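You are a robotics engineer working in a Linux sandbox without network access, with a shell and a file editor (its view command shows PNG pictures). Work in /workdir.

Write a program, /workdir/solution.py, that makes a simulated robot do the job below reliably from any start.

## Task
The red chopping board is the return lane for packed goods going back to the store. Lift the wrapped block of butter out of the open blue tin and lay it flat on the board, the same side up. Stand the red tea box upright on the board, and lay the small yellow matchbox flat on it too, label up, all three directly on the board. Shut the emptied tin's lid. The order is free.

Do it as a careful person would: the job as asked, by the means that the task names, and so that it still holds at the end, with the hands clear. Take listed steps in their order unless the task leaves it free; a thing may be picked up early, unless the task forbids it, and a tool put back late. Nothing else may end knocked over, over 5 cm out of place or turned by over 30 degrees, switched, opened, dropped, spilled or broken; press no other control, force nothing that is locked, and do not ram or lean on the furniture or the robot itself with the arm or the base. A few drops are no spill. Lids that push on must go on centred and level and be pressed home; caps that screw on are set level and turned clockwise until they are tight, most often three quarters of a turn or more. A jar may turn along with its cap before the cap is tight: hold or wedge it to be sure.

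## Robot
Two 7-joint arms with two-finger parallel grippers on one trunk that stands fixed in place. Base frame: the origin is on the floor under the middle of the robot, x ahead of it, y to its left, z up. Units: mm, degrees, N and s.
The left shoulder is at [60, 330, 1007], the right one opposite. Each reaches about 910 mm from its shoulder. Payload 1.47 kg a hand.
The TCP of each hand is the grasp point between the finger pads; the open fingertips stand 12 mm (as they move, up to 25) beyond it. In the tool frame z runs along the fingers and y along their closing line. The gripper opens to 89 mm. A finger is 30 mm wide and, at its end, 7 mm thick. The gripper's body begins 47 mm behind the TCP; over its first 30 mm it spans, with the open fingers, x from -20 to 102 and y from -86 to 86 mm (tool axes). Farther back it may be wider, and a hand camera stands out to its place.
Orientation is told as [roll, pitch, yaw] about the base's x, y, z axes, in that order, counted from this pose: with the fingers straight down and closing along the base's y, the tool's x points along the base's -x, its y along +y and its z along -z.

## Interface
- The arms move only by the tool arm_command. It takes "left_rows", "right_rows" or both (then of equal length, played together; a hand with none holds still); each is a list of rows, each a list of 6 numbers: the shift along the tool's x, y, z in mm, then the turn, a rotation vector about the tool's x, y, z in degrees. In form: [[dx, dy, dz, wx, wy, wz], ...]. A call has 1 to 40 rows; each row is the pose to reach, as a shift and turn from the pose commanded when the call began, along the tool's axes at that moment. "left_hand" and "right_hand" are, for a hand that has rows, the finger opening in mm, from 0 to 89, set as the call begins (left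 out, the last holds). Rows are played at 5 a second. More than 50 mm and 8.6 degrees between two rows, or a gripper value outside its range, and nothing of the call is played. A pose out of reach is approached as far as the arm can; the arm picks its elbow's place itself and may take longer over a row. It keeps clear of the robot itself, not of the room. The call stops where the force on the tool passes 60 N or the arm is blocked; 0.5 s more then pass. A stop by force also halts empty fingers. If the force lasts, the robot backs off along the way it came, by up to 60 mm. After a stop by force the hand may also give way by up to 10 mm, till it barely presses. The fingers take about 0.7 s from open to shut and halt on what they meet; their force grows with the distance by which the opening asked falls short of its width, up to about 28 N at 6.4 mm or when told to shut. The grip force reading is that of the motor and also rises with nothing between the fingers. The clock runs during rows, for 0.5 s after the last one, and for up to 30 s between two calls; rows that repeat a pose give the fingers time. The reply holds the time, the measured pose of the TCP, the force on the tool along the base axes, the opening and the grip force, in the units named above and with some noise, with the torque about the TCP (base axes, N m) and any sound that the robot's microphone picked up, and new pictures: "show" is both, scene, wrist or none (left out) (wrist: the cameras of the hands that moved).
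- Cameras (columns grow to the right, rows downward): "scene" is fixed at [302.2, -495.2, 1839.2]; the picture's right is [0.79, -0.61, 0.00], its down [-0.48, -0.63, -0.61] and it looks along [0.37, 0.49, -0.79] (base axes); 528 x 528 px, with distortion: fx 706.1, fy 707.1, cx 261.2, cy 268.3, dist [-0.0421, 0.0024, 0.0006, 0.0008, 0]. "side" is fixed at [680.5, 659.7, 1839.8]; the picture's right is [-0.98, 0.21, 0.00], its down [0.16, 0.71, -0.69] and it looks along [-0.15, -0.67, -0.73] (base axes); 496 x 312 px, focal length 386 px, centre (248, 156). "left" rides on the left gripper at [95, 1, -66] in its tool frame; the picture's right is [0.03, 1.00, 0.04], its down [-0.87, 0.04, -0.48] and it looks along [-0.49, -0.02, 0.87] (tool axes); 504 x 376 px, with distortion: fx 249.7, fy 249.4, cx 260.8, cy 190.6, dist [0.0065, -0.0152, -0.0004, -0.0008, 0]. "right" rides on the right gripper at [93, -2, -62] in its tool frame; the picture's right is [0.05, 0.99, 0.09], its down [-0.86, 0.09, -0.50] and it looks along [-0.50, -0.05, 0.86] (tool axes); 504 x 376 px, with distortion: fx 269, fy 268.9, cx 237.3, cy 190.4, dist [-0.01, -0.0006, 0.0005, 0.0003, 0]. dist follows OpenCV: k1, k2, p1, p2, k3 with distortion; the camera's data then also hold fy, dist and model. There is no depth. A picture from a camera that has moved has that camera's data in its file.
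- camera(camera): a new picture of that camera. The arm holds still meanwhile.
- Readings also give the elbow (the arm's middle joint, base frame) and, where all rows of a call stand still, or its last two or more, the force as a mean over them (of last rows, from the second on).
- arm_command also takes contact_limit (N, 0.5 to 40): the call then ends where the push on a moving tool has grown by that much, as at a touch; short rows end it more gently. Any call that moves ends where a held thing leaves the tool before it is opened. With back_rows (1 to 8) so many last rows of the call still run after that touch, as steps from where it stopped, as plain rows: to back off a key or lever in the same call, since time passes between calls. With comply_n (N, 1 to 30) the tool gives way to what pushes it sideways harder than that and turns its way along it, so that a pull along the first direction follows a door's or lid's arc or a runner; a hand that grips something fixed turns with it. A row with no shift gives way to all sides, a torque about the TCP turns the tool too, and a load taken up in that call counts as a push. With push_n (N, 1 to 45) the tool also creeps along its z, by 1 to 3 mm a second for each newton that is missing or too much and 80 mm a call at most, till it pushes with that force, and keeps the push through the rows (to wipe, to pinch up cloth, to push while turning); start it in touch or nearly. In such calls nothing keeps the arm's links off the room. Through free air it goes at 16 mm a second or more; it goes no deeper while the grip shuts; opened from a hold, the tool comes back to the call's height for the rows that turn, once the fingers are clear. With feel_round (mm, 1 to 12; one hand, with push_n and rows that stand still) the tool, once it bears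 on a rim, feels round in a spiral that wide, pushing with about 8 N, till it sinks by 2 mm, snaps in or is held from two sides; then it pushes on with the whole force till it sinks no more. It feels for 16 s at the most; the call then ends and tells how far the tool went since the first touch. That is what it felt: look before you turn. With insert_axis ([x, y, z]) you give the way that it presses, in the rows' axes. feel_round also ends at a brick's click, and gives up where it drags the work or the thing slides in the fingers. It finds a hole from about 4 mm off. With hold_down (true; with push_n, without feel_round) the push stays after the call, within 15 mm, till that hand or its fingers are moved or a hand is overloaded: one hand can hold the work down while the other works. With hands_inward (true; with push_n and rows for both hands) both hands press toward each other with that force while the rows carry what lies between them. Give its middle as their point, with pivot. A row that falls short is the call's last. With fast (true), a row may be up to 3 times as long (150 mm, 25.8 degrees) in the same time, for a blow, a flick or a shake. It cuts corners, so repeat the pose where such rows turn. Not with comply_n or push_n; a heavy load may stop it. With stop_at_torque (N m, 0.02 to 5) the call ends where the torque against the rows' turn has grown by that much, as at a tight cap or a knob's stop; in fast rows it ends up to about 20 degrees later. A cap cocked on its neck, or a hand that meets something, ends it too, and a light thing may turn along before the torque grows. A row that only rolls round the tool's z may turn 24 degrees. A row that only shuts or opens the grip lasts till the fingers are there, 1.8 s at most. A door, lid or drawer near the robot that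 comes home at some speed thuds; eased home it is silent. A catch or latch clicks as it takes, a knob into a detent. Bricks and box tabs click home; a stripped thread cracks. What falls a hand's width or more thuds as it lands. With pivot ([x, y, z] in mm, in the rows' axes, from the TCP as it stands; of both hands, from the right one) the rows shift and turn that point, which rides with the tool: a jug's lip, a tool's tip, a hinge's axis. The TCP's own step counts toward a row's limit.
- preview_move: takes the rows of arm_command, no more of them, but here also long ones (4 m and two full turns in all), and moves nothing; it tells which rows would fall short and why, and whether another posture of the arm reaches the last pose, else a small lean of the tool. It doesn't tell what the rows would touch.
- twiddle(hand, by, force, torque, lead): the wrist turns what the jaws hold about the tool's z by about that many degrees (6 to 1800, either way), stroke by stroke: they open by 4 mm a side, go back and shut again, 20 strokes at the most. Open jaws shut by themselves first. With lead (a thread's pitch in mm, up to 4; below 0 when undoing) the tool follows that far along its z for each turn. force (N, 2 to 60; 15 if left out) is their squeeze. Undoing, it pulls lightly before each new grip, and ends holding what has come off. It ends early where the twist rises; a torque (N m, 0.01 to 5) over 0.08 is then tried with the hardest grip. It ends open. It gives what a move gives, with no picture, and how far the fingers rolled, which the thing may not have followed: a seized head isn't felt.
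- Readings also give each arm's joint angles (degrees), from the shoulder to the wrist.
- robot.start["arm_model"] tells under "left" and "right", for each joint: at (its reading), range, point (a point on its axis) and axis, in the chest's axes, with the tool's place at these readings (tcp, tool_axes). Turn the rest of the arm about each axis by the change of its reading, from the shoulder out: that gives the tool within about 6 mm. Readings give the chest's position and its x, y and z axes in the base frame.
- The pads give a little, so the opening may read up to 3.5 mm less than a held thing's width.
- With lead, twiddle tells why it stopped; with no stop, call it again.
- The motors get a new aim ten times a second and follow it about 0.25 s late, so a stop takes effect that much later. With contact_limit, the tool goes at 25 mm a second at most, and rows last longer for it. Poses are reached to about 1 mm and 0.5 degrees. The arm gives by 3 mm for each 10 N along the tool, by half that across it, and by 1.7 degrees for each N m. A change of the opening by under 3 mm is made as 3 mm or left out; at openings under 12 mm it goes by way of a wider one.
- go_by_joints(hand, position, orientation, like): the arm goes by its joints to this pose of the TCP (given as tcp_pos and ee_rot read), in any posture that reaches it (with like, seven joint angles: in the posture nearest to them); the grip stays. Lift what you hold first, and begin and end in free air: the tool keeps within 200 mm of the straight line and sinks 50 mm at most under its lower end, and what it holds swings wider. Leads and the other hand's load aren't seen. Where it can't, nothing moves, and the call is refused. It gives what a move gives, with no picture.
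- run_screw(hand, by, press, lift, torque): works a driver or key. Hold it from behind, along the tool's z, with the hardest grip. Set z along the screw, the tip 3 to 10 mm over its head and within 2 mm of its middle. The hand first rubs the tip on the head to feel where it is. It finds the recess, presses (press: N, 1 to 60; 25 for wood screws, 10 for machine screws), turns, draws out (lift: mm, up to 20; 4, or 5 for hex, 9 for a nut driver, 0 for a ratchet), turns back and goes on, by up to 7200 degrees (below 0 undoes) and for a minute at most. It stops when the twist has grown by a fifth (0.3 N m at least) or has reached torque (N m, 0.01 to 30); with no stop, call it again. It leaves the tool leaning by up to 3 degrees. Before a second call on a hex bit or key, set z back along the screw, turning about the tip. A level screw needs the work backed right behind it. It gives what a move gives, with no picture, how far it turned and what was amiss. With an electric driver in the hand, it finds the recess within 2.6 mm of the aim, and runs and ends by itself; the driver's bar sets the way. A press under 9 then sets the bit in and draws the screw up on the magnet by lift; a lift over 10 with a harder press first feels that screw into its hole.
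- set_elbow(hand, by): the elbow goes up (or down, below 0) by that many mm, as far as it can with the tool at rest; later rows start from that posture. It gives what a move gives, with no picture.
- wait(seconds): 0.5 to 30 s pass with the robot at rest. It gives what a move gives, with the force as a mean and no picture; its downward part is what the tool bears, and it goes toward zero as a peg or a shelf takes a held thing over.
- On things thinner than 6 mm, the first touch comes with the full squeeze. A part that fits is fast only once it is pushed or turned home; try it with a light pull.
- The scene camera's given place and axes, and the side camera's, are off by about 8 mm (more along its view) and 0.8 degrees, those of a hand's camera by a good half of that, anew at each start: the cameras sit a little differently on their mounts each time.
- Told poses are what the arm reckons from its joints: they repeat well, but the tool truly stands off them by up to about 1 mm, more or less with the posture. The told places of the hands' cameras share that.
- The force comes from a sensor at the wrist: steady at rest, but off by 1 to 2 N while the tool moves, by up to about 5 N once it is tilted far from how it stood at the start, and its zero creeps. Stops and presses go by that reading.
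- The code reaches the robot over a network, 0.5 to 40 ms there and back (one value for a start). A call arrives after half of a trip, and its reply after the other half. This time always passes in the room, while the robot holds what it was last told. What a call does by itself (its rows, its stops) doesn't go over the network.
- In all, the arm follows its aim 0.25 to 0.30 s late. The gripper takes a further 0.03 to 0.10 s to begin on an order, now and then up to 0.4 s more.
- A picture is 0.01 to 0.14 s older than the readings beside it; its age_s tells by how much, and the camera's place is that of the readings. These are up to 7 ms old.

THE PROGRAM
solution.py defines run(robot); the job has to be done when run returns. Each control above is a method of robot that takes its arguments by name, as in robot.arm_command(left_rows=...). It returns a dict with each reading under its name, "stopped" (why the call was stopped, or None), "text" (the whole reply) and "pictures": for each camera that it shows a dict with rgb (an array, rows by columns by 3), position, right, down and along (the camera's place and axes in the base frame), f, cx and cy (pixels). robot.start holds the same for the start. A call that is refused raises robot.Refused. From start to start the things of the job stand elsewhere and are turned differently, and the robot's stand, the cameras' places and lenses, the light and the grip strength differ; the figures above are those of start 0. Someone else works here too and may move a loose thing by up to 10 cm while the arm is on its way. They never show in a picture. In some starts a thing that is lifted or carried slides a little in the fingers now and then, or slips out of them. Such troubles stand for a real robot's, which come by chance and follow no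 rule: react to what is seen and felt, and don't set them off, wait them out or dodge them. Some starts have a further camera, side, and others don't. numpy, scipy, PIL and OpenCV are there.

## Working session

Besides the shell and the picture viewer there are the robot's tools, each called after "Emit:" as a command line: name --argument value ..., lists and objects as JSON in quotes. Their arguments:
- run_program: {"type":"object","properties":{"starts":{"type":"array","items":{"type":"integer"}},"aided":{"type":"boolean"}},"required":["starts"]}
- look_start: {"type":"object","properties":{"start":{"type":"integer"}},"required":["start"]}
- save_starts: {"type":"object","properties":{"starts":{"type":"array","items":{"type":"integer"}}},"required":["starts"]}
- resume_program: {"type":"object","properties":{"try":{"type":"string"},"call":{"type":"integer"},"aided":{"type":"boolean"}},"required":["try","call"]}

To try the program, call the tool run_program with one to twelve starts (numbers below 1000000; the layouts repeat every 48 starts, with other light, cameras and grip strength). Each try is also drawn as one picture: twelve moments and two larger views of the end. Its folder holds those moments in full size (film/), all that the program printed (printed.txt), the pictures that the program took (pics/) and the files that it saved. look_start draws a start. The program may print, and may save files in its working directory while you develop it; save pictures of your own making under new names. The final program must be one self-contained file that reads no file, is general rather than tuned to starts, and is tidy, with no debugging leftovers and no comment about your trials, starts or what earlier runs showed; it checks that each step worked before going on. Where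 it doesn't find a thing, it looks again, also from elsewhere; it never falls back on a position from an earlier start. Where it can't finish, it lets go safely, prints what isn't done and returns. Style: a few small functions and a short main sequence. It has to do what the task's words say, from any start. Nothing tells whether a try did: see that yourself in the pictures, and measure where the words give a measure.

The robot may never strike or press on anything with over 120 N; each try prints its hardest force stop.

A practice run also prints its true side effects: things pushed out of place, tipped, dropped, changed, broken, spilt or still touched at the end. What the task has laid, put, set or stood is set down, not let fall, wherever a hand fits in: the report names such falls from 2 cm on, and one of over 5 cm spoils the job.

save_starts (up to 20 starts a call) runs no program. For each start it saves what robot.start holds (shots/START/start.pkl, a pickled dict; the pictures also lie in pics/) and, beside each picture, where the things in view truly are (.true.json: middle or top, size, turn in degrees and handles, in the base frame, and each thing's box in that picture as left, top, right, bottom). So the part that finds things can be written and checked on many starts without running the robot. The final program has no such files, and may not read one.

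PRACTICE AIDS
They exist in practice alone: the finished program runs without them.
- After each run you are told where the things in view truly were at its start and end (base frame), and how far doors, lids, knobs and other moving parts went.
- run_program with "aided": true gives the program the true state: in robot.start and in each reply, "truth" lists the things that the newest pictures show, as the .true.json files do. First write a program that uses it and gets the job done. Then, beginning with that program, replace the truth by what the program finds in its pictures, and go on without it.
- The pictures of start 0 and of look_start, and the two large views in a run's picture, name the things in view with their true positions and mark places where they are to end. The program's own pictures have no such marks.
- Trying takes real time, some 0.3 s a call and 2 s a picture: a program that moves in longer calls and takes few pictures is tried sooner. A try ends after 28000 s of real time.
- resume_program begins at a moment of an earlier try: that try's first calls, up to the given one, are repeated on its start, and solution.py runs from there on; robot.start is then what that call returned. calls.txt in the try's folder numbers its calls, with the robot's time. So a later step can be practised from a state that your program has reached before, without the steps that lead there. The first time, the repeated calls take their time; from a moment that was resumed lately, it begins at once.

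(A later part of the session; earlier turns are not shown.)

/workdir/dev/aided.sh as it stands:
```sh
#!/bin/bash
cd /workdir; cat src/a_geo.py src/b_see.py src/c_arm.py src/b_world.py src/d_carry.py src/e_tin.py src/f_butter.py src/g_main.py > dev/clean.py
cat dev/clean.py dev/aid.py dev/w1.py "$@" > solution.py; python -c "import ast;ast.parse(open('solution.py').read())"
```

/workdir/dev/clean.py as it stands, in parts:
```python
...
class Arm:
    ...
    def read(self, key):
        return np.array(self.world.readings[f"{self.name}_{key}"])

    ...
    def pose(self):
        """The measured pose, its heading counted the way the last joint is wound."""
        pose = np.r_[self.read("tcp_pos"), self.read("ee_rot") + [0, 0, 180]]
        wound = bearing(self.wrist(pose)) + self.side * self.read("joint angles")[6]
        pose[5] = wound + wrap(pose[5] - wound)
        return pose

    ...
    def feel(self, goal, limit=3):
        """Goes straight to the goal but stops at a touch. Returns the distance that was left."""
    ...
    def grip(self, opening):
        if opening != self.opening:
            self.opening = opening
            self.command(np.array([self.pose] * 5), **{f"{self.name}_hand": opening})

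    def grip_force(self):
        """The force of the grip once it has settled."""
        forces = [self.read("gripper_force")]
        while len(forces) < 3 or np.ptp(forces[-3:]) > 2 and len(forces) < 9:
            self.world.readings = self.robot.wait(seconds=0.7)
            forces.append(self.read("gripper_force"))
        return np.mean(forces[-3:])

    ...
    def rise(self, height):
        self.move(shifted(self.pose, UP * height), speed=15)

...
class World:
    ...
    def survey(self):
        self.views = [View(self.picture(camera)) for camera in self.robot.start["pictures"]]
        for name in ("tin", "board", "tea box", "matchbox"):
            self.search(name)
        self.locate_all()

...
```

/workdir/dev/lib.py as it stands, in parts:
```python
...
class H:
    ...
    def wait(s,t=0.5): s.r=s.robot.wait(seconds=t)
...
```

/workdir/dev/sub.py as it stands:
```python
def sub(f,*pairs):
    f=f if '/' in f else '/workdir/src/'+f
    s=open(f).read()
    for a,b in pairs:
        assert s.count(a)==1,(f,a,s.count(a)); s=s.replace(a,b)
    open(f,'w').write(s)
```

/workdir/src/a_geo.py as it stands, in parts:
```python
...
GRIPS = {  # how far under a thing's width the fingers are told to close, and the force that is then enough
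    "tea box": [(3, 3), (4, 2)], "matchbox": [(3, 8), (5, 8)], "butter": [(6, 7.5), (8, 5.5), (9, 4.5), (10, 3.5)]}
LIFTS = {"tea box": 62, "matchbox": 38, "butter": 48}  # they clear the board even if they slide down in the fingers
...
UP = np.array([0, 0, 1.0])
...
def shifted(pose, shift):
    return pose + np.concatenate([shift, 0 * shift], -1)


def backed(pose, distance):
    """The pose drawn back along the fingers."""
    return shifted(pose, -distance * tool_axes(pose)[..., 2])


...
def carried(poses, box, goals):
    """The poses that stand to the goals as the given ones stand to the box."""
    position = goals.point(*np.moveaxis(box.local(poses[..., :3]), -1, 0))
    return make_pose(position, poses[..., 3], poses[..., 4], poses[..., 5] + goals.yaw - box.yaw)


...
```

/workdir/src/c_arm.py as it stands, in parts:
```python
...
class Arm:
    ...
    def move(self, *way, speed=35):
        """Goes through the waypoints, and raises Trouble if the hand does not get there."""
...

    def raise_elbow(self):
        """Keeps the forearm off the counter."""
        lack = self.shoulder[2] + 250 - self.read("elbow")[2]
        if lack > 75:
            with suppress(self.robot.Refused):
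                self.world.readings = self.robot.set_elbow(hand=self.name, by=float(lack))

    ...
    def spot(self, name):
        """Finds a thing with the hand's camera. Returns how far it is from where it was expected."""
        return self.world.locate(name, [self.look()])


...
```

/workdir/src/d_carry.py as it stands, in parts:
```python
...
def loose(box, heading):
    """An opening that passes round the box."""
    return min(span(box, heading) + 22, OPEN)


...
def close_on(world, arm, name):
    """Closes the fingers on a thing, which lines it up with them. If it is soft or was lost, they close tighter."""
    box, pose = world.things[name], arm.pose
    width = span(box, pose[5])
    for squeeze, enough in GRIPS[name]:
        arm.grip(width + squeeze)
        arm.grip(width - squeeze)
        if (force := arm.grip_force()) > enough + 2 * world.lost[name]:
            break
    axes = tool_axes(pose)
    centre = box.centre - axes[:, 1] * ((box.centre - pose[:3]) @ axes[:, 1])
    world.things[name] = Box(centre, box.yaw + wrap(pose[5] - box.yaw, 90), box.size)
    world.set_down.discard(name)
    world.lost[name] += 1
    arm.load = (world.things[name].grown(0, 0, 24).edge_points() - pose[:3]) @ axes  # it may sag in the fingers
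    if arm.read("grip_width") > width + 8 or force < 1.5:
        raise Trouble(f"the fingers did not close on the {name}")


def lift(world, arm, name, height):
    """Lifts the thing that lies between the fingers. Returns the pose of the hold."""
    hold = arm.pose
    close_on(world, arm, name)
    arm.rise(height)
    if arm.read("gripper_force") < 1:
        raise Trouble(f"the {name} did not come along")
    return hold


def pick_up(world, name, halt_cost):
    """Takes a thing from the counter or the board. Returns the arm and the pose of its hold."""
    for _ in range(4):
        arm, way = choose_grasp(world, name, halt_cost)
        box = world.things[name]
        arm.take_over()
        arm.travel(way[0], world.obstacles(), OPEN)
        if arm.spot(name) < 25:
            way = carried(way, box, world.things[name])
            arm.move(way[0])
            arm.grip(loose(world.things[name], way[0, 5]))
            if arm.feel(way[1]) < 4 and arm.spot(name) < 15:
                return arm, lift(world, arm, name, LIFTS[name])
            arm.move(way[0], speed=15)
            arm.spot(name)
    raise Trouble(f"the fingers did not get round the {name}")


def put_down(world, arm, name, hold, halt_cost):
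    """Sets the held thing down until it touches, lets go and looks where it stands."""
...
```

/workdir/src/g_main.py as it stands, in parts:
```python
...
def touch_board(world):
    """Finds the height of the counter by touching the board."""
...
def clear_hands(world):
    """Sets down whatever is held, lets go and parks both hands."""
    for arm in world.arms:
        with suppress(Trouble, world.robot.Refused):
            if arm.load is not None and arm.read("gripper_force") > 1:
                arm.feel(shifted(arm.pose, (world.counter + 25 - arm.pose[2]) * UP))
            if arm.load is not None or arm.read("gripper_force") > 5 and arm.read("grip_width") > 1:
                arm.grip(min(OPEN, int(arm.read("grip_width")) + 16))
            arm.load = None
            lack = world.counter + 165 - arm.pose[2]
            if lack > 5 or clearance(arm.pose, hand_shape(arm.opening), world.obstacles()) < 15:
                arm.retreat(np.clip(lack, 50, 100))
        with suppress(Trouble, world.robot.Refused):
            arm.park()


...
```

Emit:
resume_program --try "090_start146" --call 47 --aided true

```text
start 146: the program ran to its end; ended at 223 s after 70 calls; force stops 0; side effects: tea box broken; picture: runs/092_start146/film.png
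truly, at the start (base frame, mm): butter middle [641.0, 400.0, 918.0], turned 122.0 degrees; chopping board middle [448.0, 672.0, 902.0], turned -133.0 degrees; tea box middle [456.0, 413.0, 956.0], turned -55.0 degrees; matchbox middle [206.0, 827.0, 904.0], turned -36.0 degrees; pantry tin lid middle [706.0, 441.0, 1064.0], turned to 87.3 degrees (shut 0.0, open 105.0)
truly, at the end (base frame, mm): butter middle [641.0, 400.0, 918.0], turned 122.0 degrees; chopping board middle [450.0, 673.0, 902.0], turned -133.0 degrees; tea box middle [456.0, 413.0, 956.0], turned -55.0 degrees; matchbox middle [413.0, 639.0, 916.0], turned -133.0 degrees; pantry tin lid middle [706.0, 441.0, 1064.0], turned to 87.3 degrees (shut 0.0, open 105.0); pantry tin middle [652.0, 406.0, 946.0], turned -57.0 degrees; glass bowl middle [687.0, 718.0, 947.0], turned -61.0 degrees; straw tin middle [824.0, 610.0, 996.0], turned -121.0 degrees; biscuit pack middle [591.0, 345.0, 605.0], turned -53.0 degrees; straw tin lid middle [824.0, 610.0, 1102.0], turned -121.0 degrees; painted jug middle [653.0, -647.0, 1014.0], turned -142.0 degrees
truly, parts that move: pantry tin lid turns from 0 (shut) to 105 (open) degrees: 87.3 at the start, 87.3 to 87.3 on the way, 87.3 at the end; matchbox tray slides from 0 (shut) to 38 (open) mm: 0 at the start, 0 to 0 on the way, 0 at the end
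73.0:72.4/0.1 70.0:69.5/0.3 67.0:67.3/1.9! F 2.1
73.0:73.2/0.1 70.0:69.9/0.0 67.0:66.9/0.0crack! F 0.0
73.0:72.8/0.1 70.0:69.5/0.1 67.0:66.9/0.2 F 0.1
73.0:72.8/0.0 70.0:69.5/0.0 67.0:66.9/0.0 F 0.0
73.0:72.8/0.0 70.0:69.5/0.0 67.0:66.9/0.0 F 0.1
73.0:72.8/0.0 70.0:69.5/0.0 67.0:66.9/0.0 F 0.0
73.0:72.8/0.1 70.0:69.5/0.0 67.0:66.9/0.1 F 0.1
73.0:72.8/0.1 70.0:69.5/0.0 67.0:66.9/0.1 F 0.1
73.0:72.8/0.0 70.0:69.5/0.1 67.0:66.9/0.1 F 0.1
73.0:72.8/0.1 70.0:69.5/0.1 67.0:66.9/0.0 F 0.1
73.0:72.8/0.1 70.0:69.5/0.1 67.0:66.9/0.0 F 0.1
73.0:72.8/0.2 70.0:69.5/0.1 67.0:66.9/0.0 F 0.1
73.0:72.4/0.0 70.0:69.5/0.1 67.0:66.9/0.0 F 0.0
73.0:72.4/0.0 70.0:69.5/0.1 67.0:66.3/0.0 F 0.0
t=223 calls 70
```

```bash
cd /workdir; cat > dev/x17.py <<'E'
def _run(robot):
    w=World(robot); a=min(w.arms,key=lambda a:a.pose[2]); a.opening=89
    def show(t): print(t,a.pose,'%.1f/%.1f%s%s'%(a.read('grip_width'),a.read('gripper_force'),w.readings.get('heard') or '','!' if w.readings['stopped'] else ''))
    for k in range(6):
        a.opening=0; a.grip(76); p=a.pose
        w.readings=robot.twiddle(hand=a.name,by=-6,force=3,lead=-1); show('tw')
        if k==0: print(w.readings['text'])
        print('F %.1f'%a.grip_force())
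        try: a.rise(20); show('up'); print(a.read('ft_force'))
        except Trouble as t: print(t)
        a.feel(p)
E
dev/aided.sh dev/x17.py
```

```text
(no output)
```

Emit:
resume_program --try "090_start146" --call 47 --aided true

```text
start 146: the program ran to its end; ended at 191 s after 36 calls; force stops 0; side effects: tea box broken; picture: runs/093_start146/film.png
truly, at the start (base frame, mm): butter middle [641.0, 400.0, 918.0], turned 122.0 degrees; chopping board middle [448.0, 672.0, 902.0], turned -133.0 degrees; tea box middle [456.0, 413.0, 956.0], turned -55.0 degrees; matchbox middle [206.0, 827.0, 904.0], turned -36.0 degrees; pantry tin lid middle [706.0, 441.0, 1064.0], turned to 87.3 degrees (shut 0.0, open 105.0)
truly, at the end (base frame, mm): butter middle [641.0, 400.0, 918.0], turned 122.0 degrees; chopping board middle [450.0, 673.0, 902.0], turned -133.0 degrees; tea box middle [456.0, 406.0, 956.0], turned -50.0 degrees; matchbox middle [413.0, 639.0, 916.0], turned -133.0 degrees; pantry tin lid middle [706.0, 441.0, 1064.0], turned to 87.3 degrees (shut 0.0, open 105.0); pantry tin middle [652.0, 406.0, 946.0], turned -57.0 degrees; glass bowl middle [687.0, 718.0, 947.0], turned -61.0 degrees; straw tin middle [824.0, 610.0, 996.0], turned -121.0 degrees; biscuit pack middle [591.0, 345.0, 605.0], turned -53.0 degrees; straw tin lid middle [824.0, 610.0, 1102.0], turned -121.0 degrees; painted jug middle [653.0, -647.0, 1014.0], turned -142.0 degrees
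truly, parts that move: pantry tin lid turns from 0 (shut) to 105 (open) degrees: 87.3 at the start, 87.3 to 87.3 on the way, 87.3 at the end
tw [ 451.4  418.9 1008.3    3.1   30.2  -48. ] 56.0/0.1crack
time_s: 126.2
left_tcp_pos: [451.4, 418.9, 1008.3]
left_ee_rot: [3.1, 30.2, 132.0]
left_ft_force: [0.0, 0.3, 0.0]
left_mean force: [0.03, 0.27, 0.15]
left_wrist_torque: [-0.04, -0.01, 0.0]
left_grip_width: 56.0
left_gripper_force: 0.1
left_joint angles: [7.6, -23.2, -31.3, 135.5, 20.7, 58.8, -81.1]
left_elbow: [-10.0, 367.3, 1294.0]
right_tcp_pos: [429.8, -350.1, 1238.8]
right_ee_rot: [0.0, 45.0, -165.1]
right_ft_force: [-1.1, 0.0, 0.0]
right_mean force: [-1.18, -0.04, -0.12]
right_wrist_torque: [0.02, -0.09, 0.0]
right_grip_width: 88.7
right_gripper_force: 0.1
right_joint angles: [-1.1, -47.5, -6.8, 129.8, 13.0, 55.8, -25.7]
right_elbow: [-120.9, -333.1, 1242.8]
chest position: [-0.0, 0.0, 1006.9]
chest axes: [[1.0, 0.0, 0.0], [0.0, 1.0, 0.0], [0.0, 0.0, 1.0]]
heard: crack
fingers rolled: -6.0
strokes: 1
F 0.0
up [ 451.3  418.9 1028.7    3.    30.2  -48. ] 56.0/0.0
[-0.4  0.7 -0.2]
tw [ 451.6  418.6 1002.7    3.4   30.   -47.6] 50.4/0.0
F 0.1
up [ 451.4  418.6 1023.5    3.3   30.   -47.6] 50.4/0.0
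[ 0.   0.3 -0.6]
tw [ 452.2  418.1 1002.4    3.7   29.6  -47.8] 50.4/0.1
F 0.1
up [ 451.4  417.7 1022.8    3.7   29.6  -47.8] 50.4/0.1
[ 0.   0.1 -0.4]
tw [ 452.7  418.7 1002.8    3.6   30.1  -47.7] 50.4/0.1
F 0.1
up [ 452.   418.3 1022.7    3.6   30.1  -47.7] 50.4/0.1
[-0.2  0.2 -0.6]
tw [ 452.7  418.2 1002.7    3.6   29.9  -47.8] 50.4/0.0
F 0.1
up [ 452.3  418.1 1022.8    3.5   29.9  -47.8] 50.4/0.0
[ 0.2  0.2 -0.6]
tw [ 453.3  419.  1002.2    3.8   29.7  -47.8] 50.4/0.1
F 0.1
up [ 453.3  418.7 1022.2    3.8   29.6  -47.8] 50.4/0.1
[-0.1  0.  -0.3]
t=191 calls 36
```

```bash
cd /workdir; cat > dev/x16.py <<'E'
def _run(robot):
    w=World(robot); a=min(w.arms,key=lambda a:a.pose[2]); a.opening=89
    def g(o):
        a.grip(o); print('%.1f/%.1f%s%s'%(a.read('grip_width'),a.read('gripper_force'),w.readings.get('heard') or '','!' if w.readings['stopped'] else ''),end=' ')
    for o in (69.5,69,68.5,68,67.5):
        print(o,end=': ')
        for k in range(8):
            a.grip(o+3.2); g(o)
            if 'crack' in str(w.readings.get('heard')): return
        p=a.pose; f=a.read('ft_force')
        try: a.rise(20); w.readings=robot.wait(seconds=1); print('lift',a.read('ft_force')-f,a.read('gripper_force'))
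        except Trouble as t: print('lost')
        a.feel(p)
E
dev/aided.sh dev/x16.py
```

```text
(no output)
```

Emit:
resume_program --try "090_start146" --call 47 --aided true

```text
start 146: the program ran to its end; ended at 185 s after 42 calls; force stops 0; side effects: tea box broken; picture: runs/094_start146/film.png
truly, at the start (base frame, mm): butter middle [641.0, 400.0, 918.0], turned 122.0 degrees; chopping board middle [448.0, 672.0, 902.0], turned -133.0 degrees; tea box middle [456.0, 413.0, 956.0], turned -55.0 degrees; matchbox middle [206.0, 827.0, 904.0], turned -36.0 degrees; pantry tin lid middle [706.0, 441.0, 1064.0], turned to 87.3 degrees (shut 0.0, open 105.0)
truly, at the end (base frame, mm): butter middle [641.0, 400.0, 918.0], turned 122.0 degrees; chopping board middle [450.0, 673.0, 902.0], turned -133.0 degrees; tea box middle [457.0, 412.0, 956.0], turned -55.0 degrees; matchbox middle [413.0, 639.0, 916.0], turned -133.0 degrees; pantry tin lid middle [706.0, 441.0, 1064.0], turned to 87.3 degrees (shut 0.0, open 105.0); pantry tin middle [652.0, 406.0, 946.0], turned -57.0 degrees; glass bowl middle [687.0, 718.0, 947.0], turned -61.0 degrees; straw tin middle [824.0, 610.0, 996.0], turned -121.0 degrees; biscuit pack middle [591.0, 345.0, 605.0], turned -53.0 degrees; straw tin lid middle [824.0, 610.0, 1102.0], turned -121.0 degrees; painted jug middle [653.0, -647.0, 1014.0], turned -142.0 degrees
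truly, parts that move: pantry tin lid turns from 0 (shut) to 105 (open) degrees: 87.3 at the start, 87.3 to 87.3 on the way, 87.3 at the end
69.5: 69.5/0.0 69.9/0.5 69.9/0.6 69.2/1.3 69.5/0.7 69.5/0.6 69.9/0.7 69.9/1.1 lift [-0.1  0.1 -0.9] 0.3
69: 69.2/0.8 69.5/1.2 69.2/0.9 69.2/0.8 68.4/3.5 69.5/0.5 69.5/0.2 69.2/1.3 lift [ 0.1 -0.3 -1.2] 1.1
68.5: 68.8/1.9 68.0/0.0crack! t=185 calls 42
```

```bash
cd /workdir/dev; python - <<'E'
from sub import sub
sub('a_geo.py',
("""    "tea box": [(3, 3), (4, 2)], "matchbox": [(3, 8), (5, 8)], "butter": [(6, 7.5), (8, 5.5), (9, 4.5), (10, 3.5)]}""",
"""    "tea box": [(3, 1), (4, 1), (5, 0.9), (6, 0.9)], "matchbox": [(3, 8), (5, 8)],
    "butter": [(6, 7.5), (8, 5.5), (9, 4.5), (10, 3.5)]}"""))
sub('c_arm.py',
('''    def raise_elbow(self):''','''    def holds(self):
        return self.load is not None and self.grip_force() > 0.4

    def raise_elbow(self):'''))
sub('d_carry.py',
("        if (force := arm.grip_force()) > enough + 2 * world.lost[name]:","        if arm.grip_force() > enough * (1 + world.lost[name] / 3):"),
("width + 8 or force < 1.5:","width + 8 or not arm.holds():"),
("""    if arm.read("gripper_force") < 1:
""","""    if not arm.holds():
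"""),
('''def pick_up(world, name, halt_cost):
    """Takes a thing from the counter or the board. Returns the arm and the pose of its hold."""
''','''def shows_between_fingers(arm, name):
    with suppress(Trouble):
        return arm.spot(name) < 15


def pick_up(world, name, halt_cost):
    """Takes a thing from the counter or the board. Returns the arm and the pose of its hold."""
    confirmed = False  # whether a second look from above has found it at the same place
'''),
("""            way = carried(way, box, world.things[name])
            arm.move(way[0])
            arm.grip(loose(world.things[name], way[0, 5]))
            if arm.feel(way[1]) < 4 and arm.spot(name) < 15:
                return arm, lift(world, arm, name, LIFTS[name])
            arm.move(way[0], speed=15)
            arm.spot(name)
""","""            way = carried(way, box, world.things[name])
            arm.move(way[0])
            arm.grip(loose(world.things[name], way[0, 5]))
            if arm.feel(way[1]) < 4 and (confirmed or shows_between_fingers(arm, name)):
                return arm, lift(world, arm, name, LIFTS[name])
            arm.move(way[0], speed=15)
            confirmed = arm.spot(name) < 10
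"""))
sub('g_main.py',
("""            if arm.load is not None and arm.read("gripper_force") > 1:""","""            if arm.holds():"""))
E
cat > x18.py <<'E'
GRIPS['tea box']=[(1,0)]
_c2=close_on
def close_on(w,a,name):
    f0=np.array(w.robot.wait(seconds=1)[a.name+'_mean force']); w.f0=f0
    with suppress(Trouble): _c2(w,a,name)
    F=np.mean([w.robot.wait(seconds=0.5)[a.name+'_gripper_force'] for _ in range(8)])
    p=a.pose; a.move(shifted(p,-3*UP),speed=1); f=np.array(w.robot.wait(seconds=0.5)[a.name+'_mean force'])
    print('F %.1f w %.1f slip %.1f'%(F,a.read('grip_width'),(f-f0)[2]),end=' ')
def _run(robot):
    w=World(robot); w.survey(); touch_board(w)
    try:
        a,hold=pick_up(w,'tea box',70); f=np.array(robot.wait(seconds=1)[a.name+'_mean force']); print('W %.1f'%(w.f0-f)[2],'F %.1f'%a.grip_force(),end=' ')
        put_down(w,a,'tea box',hold,70); print('sag %.0f'%(backed(a.pose,-75)[2]-hold[2]-12))
    except Trouble as t: print(t)
E
./aided.sh dev/x18.py
```

```text
(no output)
```

Emit:
run_program --starts '[59,64,73,76,119,126,127,146,147,106,110,114]' --aided true

```text
start 59: the program ran to its end; ended at 96 s after 46 calls; force stops 0; side effects: none; picture: runs/095_start59/film.png
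truly, at the start (base frame, mm): butter middle [717.0, -239.0, 918.0], turned -110.0 degrees; chopping board middle [818.0, 81.0, 902.0], turned 173.0 degrees; tea box middle [573.0, 65.0, 956.0], turned 86.0 degrees; matchbox middle [562.0, 355.0, 904.0], turned -165.0 degrees; pantry tin lid middle [797.0, -248.0, 1064.0], turned to 87.4 degrees (shut 0.0, open 105.0)
truly, at the end (base frame, mm): butter middle [717.0, -239.0, 918.0], turned -110.0 degrees; chopping board middle [819.0, 81.0, 902.0], turned 173.0 degrees; tea box middle [572.0, 64.0, 956.0], turned 86.0 degrees; matchbox middle [562.0, 355.0, 904.0], turned -165.0 degrees; pantry tin lid middle [797.0, -248.0, 1064.0], turned to 87.4 degrees (shut 0.0, open 105.0); pantry tin middle [734.0, -235.0, 946.0], turned -102.0 degrees; mate cup middle [683.0, 408.0, 944.0], turned -136.0 degrees
truly, parts that move: pantry tin lid turns from 0 (shut) to 105 (open) degrees: 87.4 at the start, 87.4 to 87.4 on the way, 87.4 at the end; matchbox tray slides from 0 (shut) to 38 (open) mm: 0 at the start, 0 to 0 on the way, 0 at the end
F 0.1 w 69.2 slip -0.1 the tea box did not come along
t=96 calls 46

start 64: the program ran to its end; ended at 124 s after 60 calls; force stops 0; side effects: none; picture: runs/095_start64/film.png
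truly, at the start (base frame, mm): butter middle [725.0, -187.0, 920.0], turned -29.0 degrees; chopping board middle [774.0, 144.0, 904.0], turned -178.0 degrees; tea box middle [528.0, -131.0, 958.0], turned -94.0 degrees; matchbox middle [482.0, 338.0, 906.0], turned -144.0 degrees; pantry tin lid middle [788.0, -173.0, 1065.0], turned to 81.9 degrees (shut 0.0, open 105.0)
truly, at the end (base frame, mm): butter middle [725.0, -187.0, 920.0], turned -29.0 degrees; chopping board middle [775.0, 143.0, 904.0], turned -178.0 degrees; tea box middle [743.0, 265.0, 970.0], turned 2.0 degrees; matchbox middle [482.0, 338.0, 906.0], turned -144.0 degrees; pantry tin lid middle [788.0, -173.0, 1065.0], turned to 81.9 degrees (shut 0.0, open 105.0); matchbox tray middle [482.0, 338.0, 904.0], slid to 0.0 (shut 0.0, open 38.0); skimmer middle [1001.0, 292.0, 1140.0], turned -174.0 degrees; oil dispenser top middle [884.0, 509.0, 1038.0], turned 172.0 degrees; mate cup middle [490.0, 463.0, 946.0], turned 143.0 degrees; turner middle [1005.0, 383.0, 1135.0], turned -174.0 degrees; spatula middle [1025.0, 204.0, 1120.0], turned -174.0 degrees; coffee cup middle [803.0, 303.0, 1393.0], turned -144.0 degrees; oil dispenser middle [884.0, 509.0, 948.0], turned 172.0 degrees; whisk middle [981.0, 471.0, 1153.0], turned -174.0 degrees; glass bowl middle [973.0, 12.0, 949.0], turned -103.0 degrees; saucer dish middle [855.0, 492.0, 1374.0], turned -174.0 degrees
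truly, parts that move: pantry tin lid turns from 0 (shut) to 105 (open) degrees: 81.9 at the start, 81.9 to 81.9 on the way, 81.9 at the end; matchbox tray slides from 0 (shut) to 38 (open) mm: 0 at the start, 0 to 0 on the way, 0 at the end
F 2.2 w 68.9 slip 3.6 W 1.0 F 1.9 sag -5
t=124 calls 60

start 73: the program ran to its end; ended at 114 s after 56 calls; force stops 0; side effects: none; picture: runs/095_start73/film.png
truly, at the start (base frame, mm): butter middle [706.0, -290.0, 923.0], turned 117.0 degrees; chopping board middle [788.0, -11.0, 907.0], turned 163.0 degrees; tea box middle [587.0, 175.0, 961.0], turned -88.0 degrees; matchbox middle [728.0, 238.0, 909.0], turned -178.0 degrees; pantry tin lid middle [784.0, -318.0, 1066.0], turned to 104.3 degrees (shut 0.0, open 105.0)
truly, at the end (base frame, mm): butter middle [706.0, -290.0, 923.0], turned 117.0 degrees; chopping board middle [788.0, -11.0, 907.0], turned 163.0 degrees; tea box middle [803.0, 110.0, 973.0], turned -17.0 degrees; matchbox middle [728.0, 238.0, 909.0], turned -178.0 degrees; pantry tin lid middle [784.0, -318.0, 1066.0], turned to 104.3 degrees (shut 0.0, open 105.0); oil dispenser top middle [975.0, 318.0, 1041.0], turned -156.0 degrees; skimmer middle [1052.0, 91.0, 1143.0], turned 173.0 degrees; mate cup middle [602.0, 382.0, 948.0], turned -131.0 degrees; oil dispenser middle [975.0, 318.0, 951.0], turned -156.0 degrees; turner middle [1076.0, 178.0, 1138.0], turned 173.0 degrees; spatula middle [1055.0, 0.0, 1123.0], turned 173.0 degrees; coffee cup middle [862.0, 146.0, 1396.0], turned -157.0 degrees; whisk middle [1073.0, 269.0, 1156.0], turned 173.0 degrees; glass bowl middle [960.0, -175.0, 951.0], turned -116.0 degrees; pantry tin middle [706.0, -290.0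, 951.0], turned -110.0 degrees; saucer dish middle [956.0, 319.0, 1377.0], turned 173.0 degrees
truly, parts that move: pantry tin lid turns from 0 (shut) to 105 (open) degrees: 104.3 at the start, 104.3 to 104.3 on the way, 104.3 at the end; gas cooker oven knob turns from 0 (shut) to 210 (open) degrees: 0 at the start, 0 to 0 on the way, 0 at the end; matchbox tray slides from 0 (shut) to 38 (open) mm: 0 at the start, 0 to 0 on the way, 0 at the end
F 2.3 w 69.3 slip 1.8 W 0.9 F 2.0 sag -10
t=114 calls 56

start 76: the program ran to its end; ended at 125 s after 60 calls; force stops 0; side effects: none; picture: runs/095_start76/film.png
truly, at the start (base frame, mm): butter middle [699.0, -258.0, 921.0], turned -66.0 degrees; chopping board middle [752.0, 104.0, 905.0], turned -178.0 degrees; tea box middle [563.0, -48.0, 959.0], turned -96.0 degrees; matchbox middle [517.0, 82.0, 907.0], turned 1.0 degrees; pantry tin lid middle [749.0, -231.0, 1067.0], turned to 85.0 degrees (shut 0.0, open 105.0); matchbox tray middle [517.0, 82.0, 905.0], slid to 0.0 (shut 0.0, open 38.0)
truly, at the end (base frame, mm): butter middle [699.0, -258.0, 921.0], turned -66.0 degrees; chopping board middle [752.0, 103.0, 905.0], turned -178.0 degrees; tea box middle [718.0, 226.0, 971.0], turned 1.0 degrees; matchbox middle [517.0, 82.0, 907.0], turned 1.0 degrees; pantry tin lid middle [749.0, -231.0, 1067.0], turned to 85.0 degrees (shut 0.0, open 105.0); oil dispenser top middle [892.0, 413.0, 1039.0], turned -128.0 degrees; mate cup middle [519.0, 405.0, 947.0], turned 132.0 degrees; skimmer middle [990.0, 225.0, 1141.0], turned -178.0 degrees; oil dispenser middle [892.0, 413.0, 949.0], turned -128.0 degrees; turner middle [1001.0, 316.0, 1136.0], turned -178.0 degrees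; spatula middle [1008.0, 136.0, 1121.0], turned -178.0 degrees; coffee cup middle [794.0, 251.0, 1394.0], turned -148.0 degrees; whisk middle [984.0, 405.0, 1154.0], turned -178.0 degrees; glass bowl middle [941.0, -52.0, 950.0], turned -107.0 degrees; saucer dish middle [861.0, 436.0, 1375.0], turned -178.0 degrees; wooden spoon middle [995.0, 496.0, 1136.0], turned -178.0 degrees
truly, parts that move: pantry tin lid turns from 0 (shut) to 105 (open) degrees: 85 at the start, 85 to 85 on the way, 85 at the end; matchbox tray slides from 0 (shut) to 38 (open) mm: 0 at the start, 0 to 0 on the way, 0 at the end
F 2.6 w 69.2 slip 2.6 W 0.9 F 2.4 sag -12
t=125 calls 60

start 119: the program ran to its end; ended at 91 s after 42 calls; force stops 0; side effects: tea box is still touched; picture: runs/095_start119/film.png
truly, at the start (base frame, mm): butter middle [704.0, -175.0, 928.0], turned -113.0 degrees; chopping board middle [752.0, 172.0, 912.0], turned 176.0 degrees; tea box middle [536.0, -75.0, 966.0], turned 86.0 degrees; matchbox middle [533.0, 302.0, 914.0], turned -7.0 degrees; pantry tin lid middle [772.0, -155.0, 1074.0], turned to 85.0 degrees (shut 0.0, open 105.0)
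truly, at the end (base frame, mm): butter middle [704.0, -175.0, 928.0], turned -113.0 degrees; chopping board middle [752.0, 172.0, 912.0], turned 176.0 degrees; tea box middle [536.0, -75.0, 966.0], turned 85.0 degrees; matchbox middle [533.0, 302.0, 914.0], turned -7.0 degrees; pantry tin lid middle [772.0, -155.0, 1074.0], turned to 85.0 degrees (shut 0.0, open 105.0); pantry tin middle [711.0, -161.0, 956.0], turned -85.0 degrees; thermos flask middle [847.0, -277.0, 1044.0], turned 144.0 degrees; lid middle [847.0, -277.0, 1188.0], turned 144.0 degrees; straw tin middle [956.0, -150.0, 1006.0], turned -171.0 degrees; glass bowl middle [951.0, 19.0, 957.0], turned -107.0 degrees; straw tin lid middle [956.0, -150.0, 1112.0], turned -171.0 degrees
truly, parts that move: pantry tin lid turns from 0 (shut) to 105 (open) degrees: 85 at the start, 85 to 85 on the way, 85 at the end; matchbox tray slides from 0 (shut) to 38 (open) mm: 0 at the start, 0 to 0 on the way, 0 at the end
stopped in row 4 (left hand): the held thing left the tool; the commanded pose is now the measured one
t=91 calls 42

start 126: the program ran to its end; ended at 99 s after 48 calls; force stops 0; side effects: none; picture: runs/095_start126/film.png
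truly, at the start (base frame, mm): butter middle [756.0, -269.0, 922.0], turned 9.0 degrees; chopping board middle [793.0, 55.0, 906.0], turned -179.0 degrees; tea box middle [581.0, 5.0, 960.0], turned 105.0 degrees; matchbox middle [551.0, 216.0, 908.0], turned -127.0 degrees; pantry tin lid middle [830.0, -282.0, 1067.0], turned to 96.5 degrees (shut 0.0, open 105.0)
truly, at the end (base frame, mm): butter middle [756.0, -269.0, 922.0], turned 9.0 degrees; chopping board middle [794.0, 55.0, 906.0], turned -179.0 degrees; tea box middle [582.0, 5.0, 960.0], turned 106.0 degrees; matchbox middle [551.0, 216.0, 908.0], turned -127.0 degrees; pantry tin lid middle [830.0, -282.0, 1067.0], turned to 96.5 degrees (shut 0.0, open 105.0); matchbox tray middle [551.0, 216.0, 905.0], slid to 0.0 (shut 0.0, open 38.0); pantry tin middle [756.0, -280.0, 950.0], turned -92.0 degrees; mate cup middle [637.0, 365.0, 947.0], turned -120.0 degrees; glass bowl middle [987.0, -88.0, 950.0], turned -106.0 degrees
truly, parts that move: pantry tin lid turns from 0 (shut) to 105 (open) degrees: 96.5 at the start, 96.5 to 96.5 on the way, 96.5 at the end; matchbox tray slides from 0 (shut) to 38 (open) mm: 0 at the start, 0 to 0 on the way, 0 at the end; gas cooker oven knob turns from 0 (shut) to 210 (open) degrees: 0 at the start, 0 to 0 on the way, 0 at the end
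F 0.1 w 69.1 slip -0.0 the tea box did not come along
t=99 calls 48

start 127: the program ran to its end; ended at 126 s after 60 calls; force stops 0; side effects: none; picture: runs/095_start127/film.png
truly, at the start (base frame, mm): butter middle [374.0, -629.0, 921.0], turned -147.0 degrees; chopping board middle [665.0, -450.0, 905.0], turned 122.0 degrees; tea box middle [360.0, -454.0, 959.0], turned -72.0 degrees; matchbox middle [546.0, -173.0, 907.0], turned 10.0 degrees; pantry tin lid middle [412.0, -693.0, 1066.0], turned to 79.7 degrees (shut 0.0, open 105.0); matchbox tray middle [546.0, -173.0, 905.0], slid to 0.0 (shut 0.0, open 38.0)
truly, at the end (base frame, mm): butter middle [374.0, -629.0, 921.0], turned -147.0 degrees; chopping board middle [665.0, -450.0, 905.0], turned 122.0 degrees; tea box middle [759.0, -357.0, 971.0], turned -58.0 degrees; matchbox middle [546.0, -173.0, 907.0], turned 10.0 degrees; pantry tin lid middle [412.0, -693.0, 1066.0], turned to 79.7 degrees (shut 0.0, open 105.0); matchbox tray middle [546.0, -173.0, 905.0], slid to 0.0 (shut 0.0, open 38.0); mate cup middle [784.0, -36.0, 947.0], turned 81.0 degrees; turner middle [1011.0, -502.0, 1136.0], turned 134.0 degrees; oil dispenser top middle [1064.0, -345.0, 1040.0], turned -177.0 degrees; coffee cup middle [825.0, -391.0, 1394.0], turned 164.0 degrees; whisk middle [1066.0, -429.0, 1154.0], turned 134.0 degrees; oil dispenser middle [1064.0, -345.0, 949.0], turned -177.0 degrees; saucer dish middle [1007.0, -317.0, 1375.0], turned 134.0 degrees; glass bowl middle [698.0, -702.0, 950.0], turned -155.0 degrees; wooden spoon middle [1141.0, -377.0, 1136.0], turned 134.0 degrees; kettle lid middle [976.0, 19.0, 1049.0], turned 174.0 degrees
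truly, parts that move: pantry tin lid turns from 0 (shut) to 105 (open) degrees: 79.7 at the start, 79.7 to 79.7 on the way, 79.7 at the end; matchbox tray slides from 0 (shut) to 38 (open) mm: 0 at the start, 0 to 0 on the way, 0 at the end
F 2.6 w 69.1 slip 3.2 W 1.2 F 2.4 sag -4
t=126 calls 60

start 146: the program ran to its end; ended at 129 s after 60 calls; force stops 0; side effects: none; picture: runs/095_start146/film.png
truly, at the start (base frame, mm): butter middle [641.0, 400.0, 918.0], turned 122.0 degrees; chopping board middle [448.0, 672.0, 902.0], turned -133.0 degrees; tea box middle [456.0, 413.0, 956.0], turned -55.0 degrees; matchbox middle [206.0, 827.0, 904.0], turned -36.0 degrees; pantry tin lid middle [706.0, 441.0, 1064.0], turned to 87.3 degrees (shut 0.0, open 105.0)
truly, at the end (base frame, mm): butter middle [641.0, 400.0, 918.0], turned 122.0 degrees; chopping board middle [449.0, 672.0, 902.0], turned -133.0 degrees; tea box middle [336.0, 731.0, 968.0], turned -132.0 degrees; matchbox middle [206.0, 827.0, 904.0], turned -36.0 degrees; pantry tin lid middle [706.0, 441.0, 1064.0], turned to 87.3 degrees (shut 0.0, open 105.0); matchbox tray middle [206.0, 827.0, 901.0], slid to 0.0 (shut 0.0, open 38.0); mate cup middle [38.0, 730.0, 943.0], turned -148.0 degrees; oil dispenser top middle [271.0, 1022.0, 1036.0], turned -139.0 degrees; skimmer middle [522.0, 946.0, 1138.0], turned -132.0 degrees; coffee cup middle [367.0, 823.0, 1391.0], turned -102.0 degrees; oil dispenser middle [271.0, 1022.0, 946.0], turned -139.0 degrees; spatula middle [598.0, 896.0, 1118.0], turned -132.0 degrees; turner middle [465.0, 1017.0, 1133.0], turned -132.0 degrees; whisk middle [389.0, 1067.0, 1151.0], turned -132.0 degrees; glass bowl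 middle [687.0, 718.0, 947.0], turned -61.0 degrees; saucer dish middle [281.0, 1000.0, 1372.0], turned -132.0 degrees
truly, parts that move: pantry tin lid turns from 0 (shut) to 105 (open) degrees: 87.3 at the start, 87.3 to 87.3 on the way, 87.3 at the end; matchbox tray slides from 0 (shut) to 38 (open) mm: 0 at the start, 0 to 0 on the way, 0 at the end
F 2.0 w 68.8 slip 3.1 W 1.2 F 2.0 sag -7
t=129 calls 60

start 147: the program ran to its end; ended at 117 s after 57 calls; force stops 0; side effects: none; picture: runs/095_start147/film.png
truly, at the start (base frame, mm): butter middle [682.0, -317.0, 917.0], turned -117.0 degrees; chopping board middle [768.0, -11.0, 901.0], turned -178.0 degrees; tea box middle [539.0, -27.0, 955.0], turned 95.0 degrees; matchbox middle [587.0, 218.0, 903.0], turned 4.0 degrees; pantry tin lid middle [743.0, -305.0, 1062.0], turned to 79.6 degrees (shut 0.0, open 105.0)
truly, at the end (base frame, mm): butter middle [682.0, -317.0, 917.0], turned -117.0 degrees; chopping board middle [768.0, -11.0, 901.0], turned -178.0 degrees; tea box middle [786.0, 114.0, 967.0], turned -179.0 degrees; matchbox middle [587.0, 218.0, 903.0], turned 4.0 degrees; pantry tin lid middle [743.0, -305.0, 1062.0], turned to 79.6 degrees (shut 0.0, open 105.0); matchbox tray middle [587.0, 218.0, 901.0], slid to 0.0 (shut 0.0, open 38.0); oil dispenser top middle [924.0, 309.0, 1036.0], turned 170.0 degrees; oil dispenser middle [924.0, 309.0, 945.0], turned 170.0 degrees; mate cup middle [529.0, 329.0, 943.0], turned -138.0 degrees; coffee cup middle [833.0, 153.0, 1390.0], turned -152.0 degrees; glass bowl middle [958.0, -159.0, 946.0], turned -111.0 degrees; pantry tin middle [688.0, -312.0, 945.0], turned -82.0 degrees; saucer dish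 middle [913.0, 333.0, 1371.0], turned 178.0 degrees; highball middle [812.0, -381.0, 1428.0], turned -100.0 degrees; wine glass middle [867.0, -102.0, 1436.0], turned -133.0 degrees; pepper mill middle [975.0, 125.0, 1456.0], turned -92.0 degrees
truly, parts that move: pantry tin lid turns from 0 (shut) to 105 (open) degrees: 79.6 at the start, 79.6 to 79.6 on the way, 79.6 at the end; matchbox tray slides from 0 (shut) to 38 (open) mm: 0 at the start, 0 to 0 on the way, 0 at the end; gas cooker oven knob turns from 0 (shut) to 210 (open) degrees: 0 at the start, 0 to 0 on the way, 0 at the end
F 2.0 w 69.1 slip 2.7 W 1.3 F 1.8 sag -11
t=117 calls 57

start 106: the program ran to its end; ended at 122 s after 59 calls; force stops 0; side effects: none; picture: runs/095_start106/film.png
truly, at the start (base frame, mm): butter middle [698.0, -265.0, 928.0], turned 166.0 degrees; chopping board middle [774.0, 3.0, 912.0], turned 170.0 degrees; tea box middle [544.0, 78.0, 966.0], turned -165.0 degrees; matchbox middle [553.0, 208.0, 914.0], turned 144.0 degrees; pantry tin lid middle [776.0, -289.0, 1072.0], turned to 100.2 degrees (shut 0.0, open 105.0); matchbox tray middle [553.0, 208.0, 911.0], slid to 0.0 (shut 0.0, open 38.0)
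truly, at the end (base frame, mm): butter middle [698.0, -265.0, 928.0], turned 166.0 degrees; chopping board middle [774.0, 3.0, 912.0], turned 170.0 degrees; tea box middle [773.0, 129.0, 978.0], turned 170.0 degrees; matchbox middle [553.0, 208.0, 914.0], turned 144.0 degrees; pantry tin lid middle [776.0, -289.0, 1072.0], turned to 100.2 degrees (shut 0.0, open 105.0); mate cup middle [675.0, 332.0, 953.0], turned -131.0 degrees; matchbox tray middle [553.0, 208.0, 911.0], slid to 0.0 (shut 0.0, open 38.0); oil dispenser top middle [947.0, 308.0, 1046.0], turned 149.0 degrees; oil dispenser middle [947.0, 308.0, 956.0], turned 149.0 degrees; skimmer middle [1045.0, 104.0, 1148.0], turned 174.0 degrees; coffee cup middle [855.0, 157.0, 1401.0], turned -156.0 degrees; spatula middle [1050.0, 13.0, 1128.0], turned 174.0 degrees; turner middle [1069.0, 192.0, 1143.0], turned 174.0 degrees; whisk middle [1064.0, 283.0, 1161.0], turned 174.0 degrees; glass bowl middle [958.0, -163.0, 956.0], turned -115.0 degrees; pantry tin middle [698.0, -278.0, 956.0], turned -98.0 degrees
truly, parts that move: pantry tin lid turns from 0 (shut) to 105 (open) degrees: 100.2 at the start, 100.2 to 100.2 on the way, 100.2 at the end; matchbox tray slides from 0 (shut) to 38 (open) mm: 0 at the start, 0 to 0 on the way, 0 at the end; gas cooker oven knob turns from 0 (shut) to 210 (open) degrees: 0 at the start, 0 to 0 on the way, 0 at the end
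F 4.3 w 69.6 slip 4.8 W 0.8 F 4.0 sag -2
t=122 calls 59

start 110: the program ran to its end; ended at 116 s after 56 calls; force stops 0; side effects: none; picture: runs/095_start110/film.png
truly, at the start (base frame, mm): butter middle [485.0, -540.0, 927.0], turned -107.0 degrees; chopping board middle [718.0, -356.0, 911.0], turned 130.0 degrees; tea box middle [551.0, -208.0, 965.0], turned -119.0 degrees; matchbox middle [610.0, -108.0, 913.0], turned 66.0 degrees; pantry tin lid middle [523.0, -593.0, 1073.0], turned to 93.0 degrees (shut 0.0, open 105.0)
truly, at the end (base frame, mm): butter middle [485.0, -540.0, 927.0], turned -107.0 degrees; chopping board middle [718.0, -356.0, 911.0], turned 130.0 degrees; tea box middle [794.0, -260.0, 977.0], turned 130.0 degrees; matchbox middle [610.0, -108.0, 913.0], turned 66.0 degrees; pantry tin lid middle [523.0, -593.0, 1073.0], turned to 93.0 degrees (shut 0.0, open 105.0); matchbox tray middle [610.0, -108.0, 911.0], slid to 0.0 (shut 0.0, open 38.0); mate cup middle [783.0, 41.0, 953.0], turned 109.0 degrees; oil dispenser top middle [1059.0, -209.0, 1046.0], turned 174.0 degrees; oil dispenser middle [1059.0, -209.0, 955.0], turned 174.0 degrees; skimmer middle [1003.0, -432.0, 1147.0], turned 140.0 degrees; coffee cup middle [874.0, -283.0, 1400.0], turned 170.0 degrees; turner middle [1071.0, -371.0, 1142.0], turned 140.0 degrees; spatula middle [957.0, -510.0, 1127.0], turned 140.0 degrees; whisk middle [1118.0, -293.0, 1160.0], turned 140.0 degrees; glass bowl middle [783.0, -607.0, 956.0], turned -149.0 degrees; saucer dish middle [1046.0, -188.0, 1381.0], turned 140.0 degrees
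truly, parts that move: pantry tin lid turns from 0 (shut) to 105 (open) degrees: 93 at the start, 93 to 93 on the way, 93 at the end; matchbox tray slides from 0 (shut) to 38 (open) mm: 0 at the start, 0 to 0 on the way, 0 at the end
F 3.5 w 69.3 slip 3.9 W 1.1 F 3.0 sag -3
t=116 calls 56

start 114: the program ran to its end; ended at 121 s after 59 calls; force stops 0; side effects: none; picture: runs/095_start114/film.png
truly, at the start (base frame, mm): butter middle [735.0, -210.0, 914.0], turned 86.0 degrees; chopping board middle [783.0, 133.0, 898.0], turned -174.0 degrees; tea box middle [565.0, -123.0, 952.0], turned -39.0 degrees; matchbox middle [499.0, 327.0, 900.0], turned 119.0 degrees; pantry tin lid middle [786.0, -237.0, 1059.0], turned to 79.9 degrees (shut 0.0, open 105.0)
truly, at the end (base frame, mm): butter middle [735.0, -210.0, 914.0], turned 86.0 degrees; chopping board middle [783.0, 133.0, 898.0], turned -174.0 degrees; tea box middle [741.0, 253.0, 964.0], turned 6.0 degrees; matchbox middle [499.0, 327.0, 900.0], turned 119.0 degrees; pantry tin lid middle [786.0, -237.0, 1059.0], turned to 79.9 degrees (shut 0.0, open 105.0); mate cup middle [581.0, 416.0, 940.0], turned -146.0 degrees; matchbox tray middle [499.0, 327.0, 898.0], slid to 0.0 (shut 0.0, open 38.0); oil dispenser top middle [976.0, 394.0, 1032.0], turned -175.0 degrees; oil dispenser middle [976.0, 394.0, 942.0], turned -175.0 degrees; skimmer middle [1042.0, 248.0, 1134.0], turned -180.0 degrees; coffee cup middle [847.0, 279.0, 1387.0], turned -150.0 degrees; turner middle [1056.0, 338.0, 1129.0], turned -180.0 degrees; spatula middle [1057.0, 158.0, 1114.0], turned -180.0 degrees; whisk middle [1041.0, 428.0, 1147.0], turned -180.0 degrees; glass bowl middle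 [985.0, -28.0, 943.0], turned -109.0 degrees; saucer dish middle [919.0, 462.0, 1368.0], turned -180.0 degrees
truly, parts that move: pantry tin lid turns from 0 (shut) to 105 (open) degrees: 79.9 at the start, 79.9 to 79.9 on the way, 79.9 at the end; matchbox tray slides from 0 (shut) to 38 (open) mm: 0 at the start, 0 to 0 on the way, 0 at the end
F 2.7 w 69.3 slip 3.0 W 1.3 F 2.4 sag -7
t=121 calls 59
```

```bash
cd /workdir; cat > dev/xr.py <<'E'
_run0=_run
def _run(robot):
    robot.start=dict(robot.start,pictures={c:None for c in('scene','right','left')})
    _run0(robot)
E
dev/aided.sh dev/xr.py; awk 'length>120' dev/clean.py
```

```text
(no output)
```

Emit:
resume_program --try "090_start149" --call 39 --aided true

```text
start 149: the program ran to its end; ended at 515 s after 195 calls; force stops 0; side effects: none; picture: runs/096_start149/film.png
truly, at the start (base frame, mm): butter middle [664.0, -237.0, 914.0], turned 175.0 degrees; chopping board middle [730.0, 104.0, 898.0], turned 176.0 degrees; tea box middle [495.0, -176.0, 952.0], turned -80.0 degrees; matchbox middle [528.0, 365.0, 900.0], turned -7.0 degrees; pantry tin lid middle [712.0, -222.0, 1058.0], turned to 78.1 degrees (shut 0.0, open 105.0); matchbox tray middle [528.0, 365.0, 897.0], slid to 0.0 (shut 0.0, open 38.0)
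truly, at the end (base frame, mm): 
truly, parts that move: pantry tin lid turns from 0 (shut) to 105 (open) degrees: 78.1 at the start, -0 to 105 on the way, -0 at the end; matchbox tray slides from 0 (shut) to 38 (open) mm: 0 at the start, 0 to 0 on the way, 0 at the end
Done.
t=515 calls 195
```

```bash
cd /workdir; sed -n 15,34p runs/096_start149/trace.txt; dev/aided.sh; cat dev/tr.py dev/ends.py
```

```text
   cup [546.8 469.8 939. ] 0.00
   see butter #6 s0.72 moved 25 err [-5.5 -0.4 -0.5] 4.3 rel [ -2.3 -17.3] -3
touch_board t=142 call 19
   see tea box #7 s0.91 moved 13 err [-10.9  -0.5  -9.5] -1.6 BAD
   see tea box #8 s0.56 moved 3 err [-10.4  -2.3  -9.5] -2.9 BAD
   grip tea box 67 72.0 15.9
pick_up tea box t=170 call 33
   see tea box #9 s1.06 moved 7 err [125.4 199.3   2.5] 42.0 BAD
put_down left tea box t=180 call 39
   see matchbox #10 s1.22 moved 2 err [-0.5 -0.2 -0.5] 0.1
   see matchbox #11 s1.21 moved 1 err [ 0.1 -0.3 -0.5] 0.0
   grip matchbox 52 54.8 18.1
pick_up matchbox t=205 call 54
   see matchbox #12 s1.23 moved 1 err [ 161.6 -271.9   11.5] 78.3 BAD
put_down left matchbox t=219 call 61
   see tin #13 s1.13 moved 7 err [-1.8  0.5 -0.5] -0.5 lid 80/78
   see butter #13 s1.18 moved 6 err [-1.8 -0.3 -0.5] 0.7 rel [  5.6 -13.4] -6
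drag_tin right t=245 call 71
   see tin #14 s1.14 moved 2 err [-1.7  0.2 -0.5] -0.2 lid 80/78
   see butter #14 s1.21 moved 2 err [-2.3  0.3 -0.5] 0.6 rel [  5.1 -13.1] -7
# compact summary of traces
import sys,re,glob
for d in sorted(sum((glob.glob(f'/workdir/runs/{a}' if '_' in a else f'/workdir/runs/{a}_*') for a in sys.argv[1:]),[])):
    o=[]; rel=''
    for l in open(d+'/trace.txt'):
        w=l.split()
        if ' rel ' in l: rel='(%d,%d,%d)'%tuple(map(float,re.findall(r'-?[\d.]+',l.split(' rel ')[1])))
        if 'FAILED' in l and any(x[0] in 'UO' for x in o): o.append('!'+re.sub(' +',' ',' '.join(w[1:])))
        elif w[0].startswith('push_butter'): o.append(rel+('x' if w[0][-1]=='x' else 'p'))
        elif w[0]=='fold_lid': o.append('F')
        elif w[0]=='reach_round_butter': o.append(rel+'G')
        elif w[0]=='grip': o.append(w[1][0]+'/'.join(w[-3:]))
        elif w[0] in ('pick_up','put_down','drag_tin','open_lid','shut_lid','push_tin_back','clear_hands'): o.append(dict(pick_up='U',put_down='D',drag_tin='drag',open_lid='O',shut_lid='S',push_tin_back='B',clear_hands='CLEAR'+w[-1])[w[0]])
    print(d.split('/')[-1],*o)
# sheet of the end views
import sys,glob,cv2,numpy as np
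ims=[]
for d in sorted(sum((glob.glob(f'/workdir/runs/{a}' if '_' in a else f'/workdir/runs/{a}_*') for a in sys.argv[1:]),[])):
    f=cv2.imread(d+'/film.png')
    if f is None: continue
    im=f[600:,120:520].copy(); cv2.putText(im,d.split('_')[-1],(5,25),0,0.8,(0,255,255),2); ims.append(im)
ims+=[0*ims[0]]*(-len(ims)%4)
cv2.imwrite('/tmp/ends.png',np.vstack([np.hstack(ims[i:i+4]) for i in range(0,len(ims),4)]))
```

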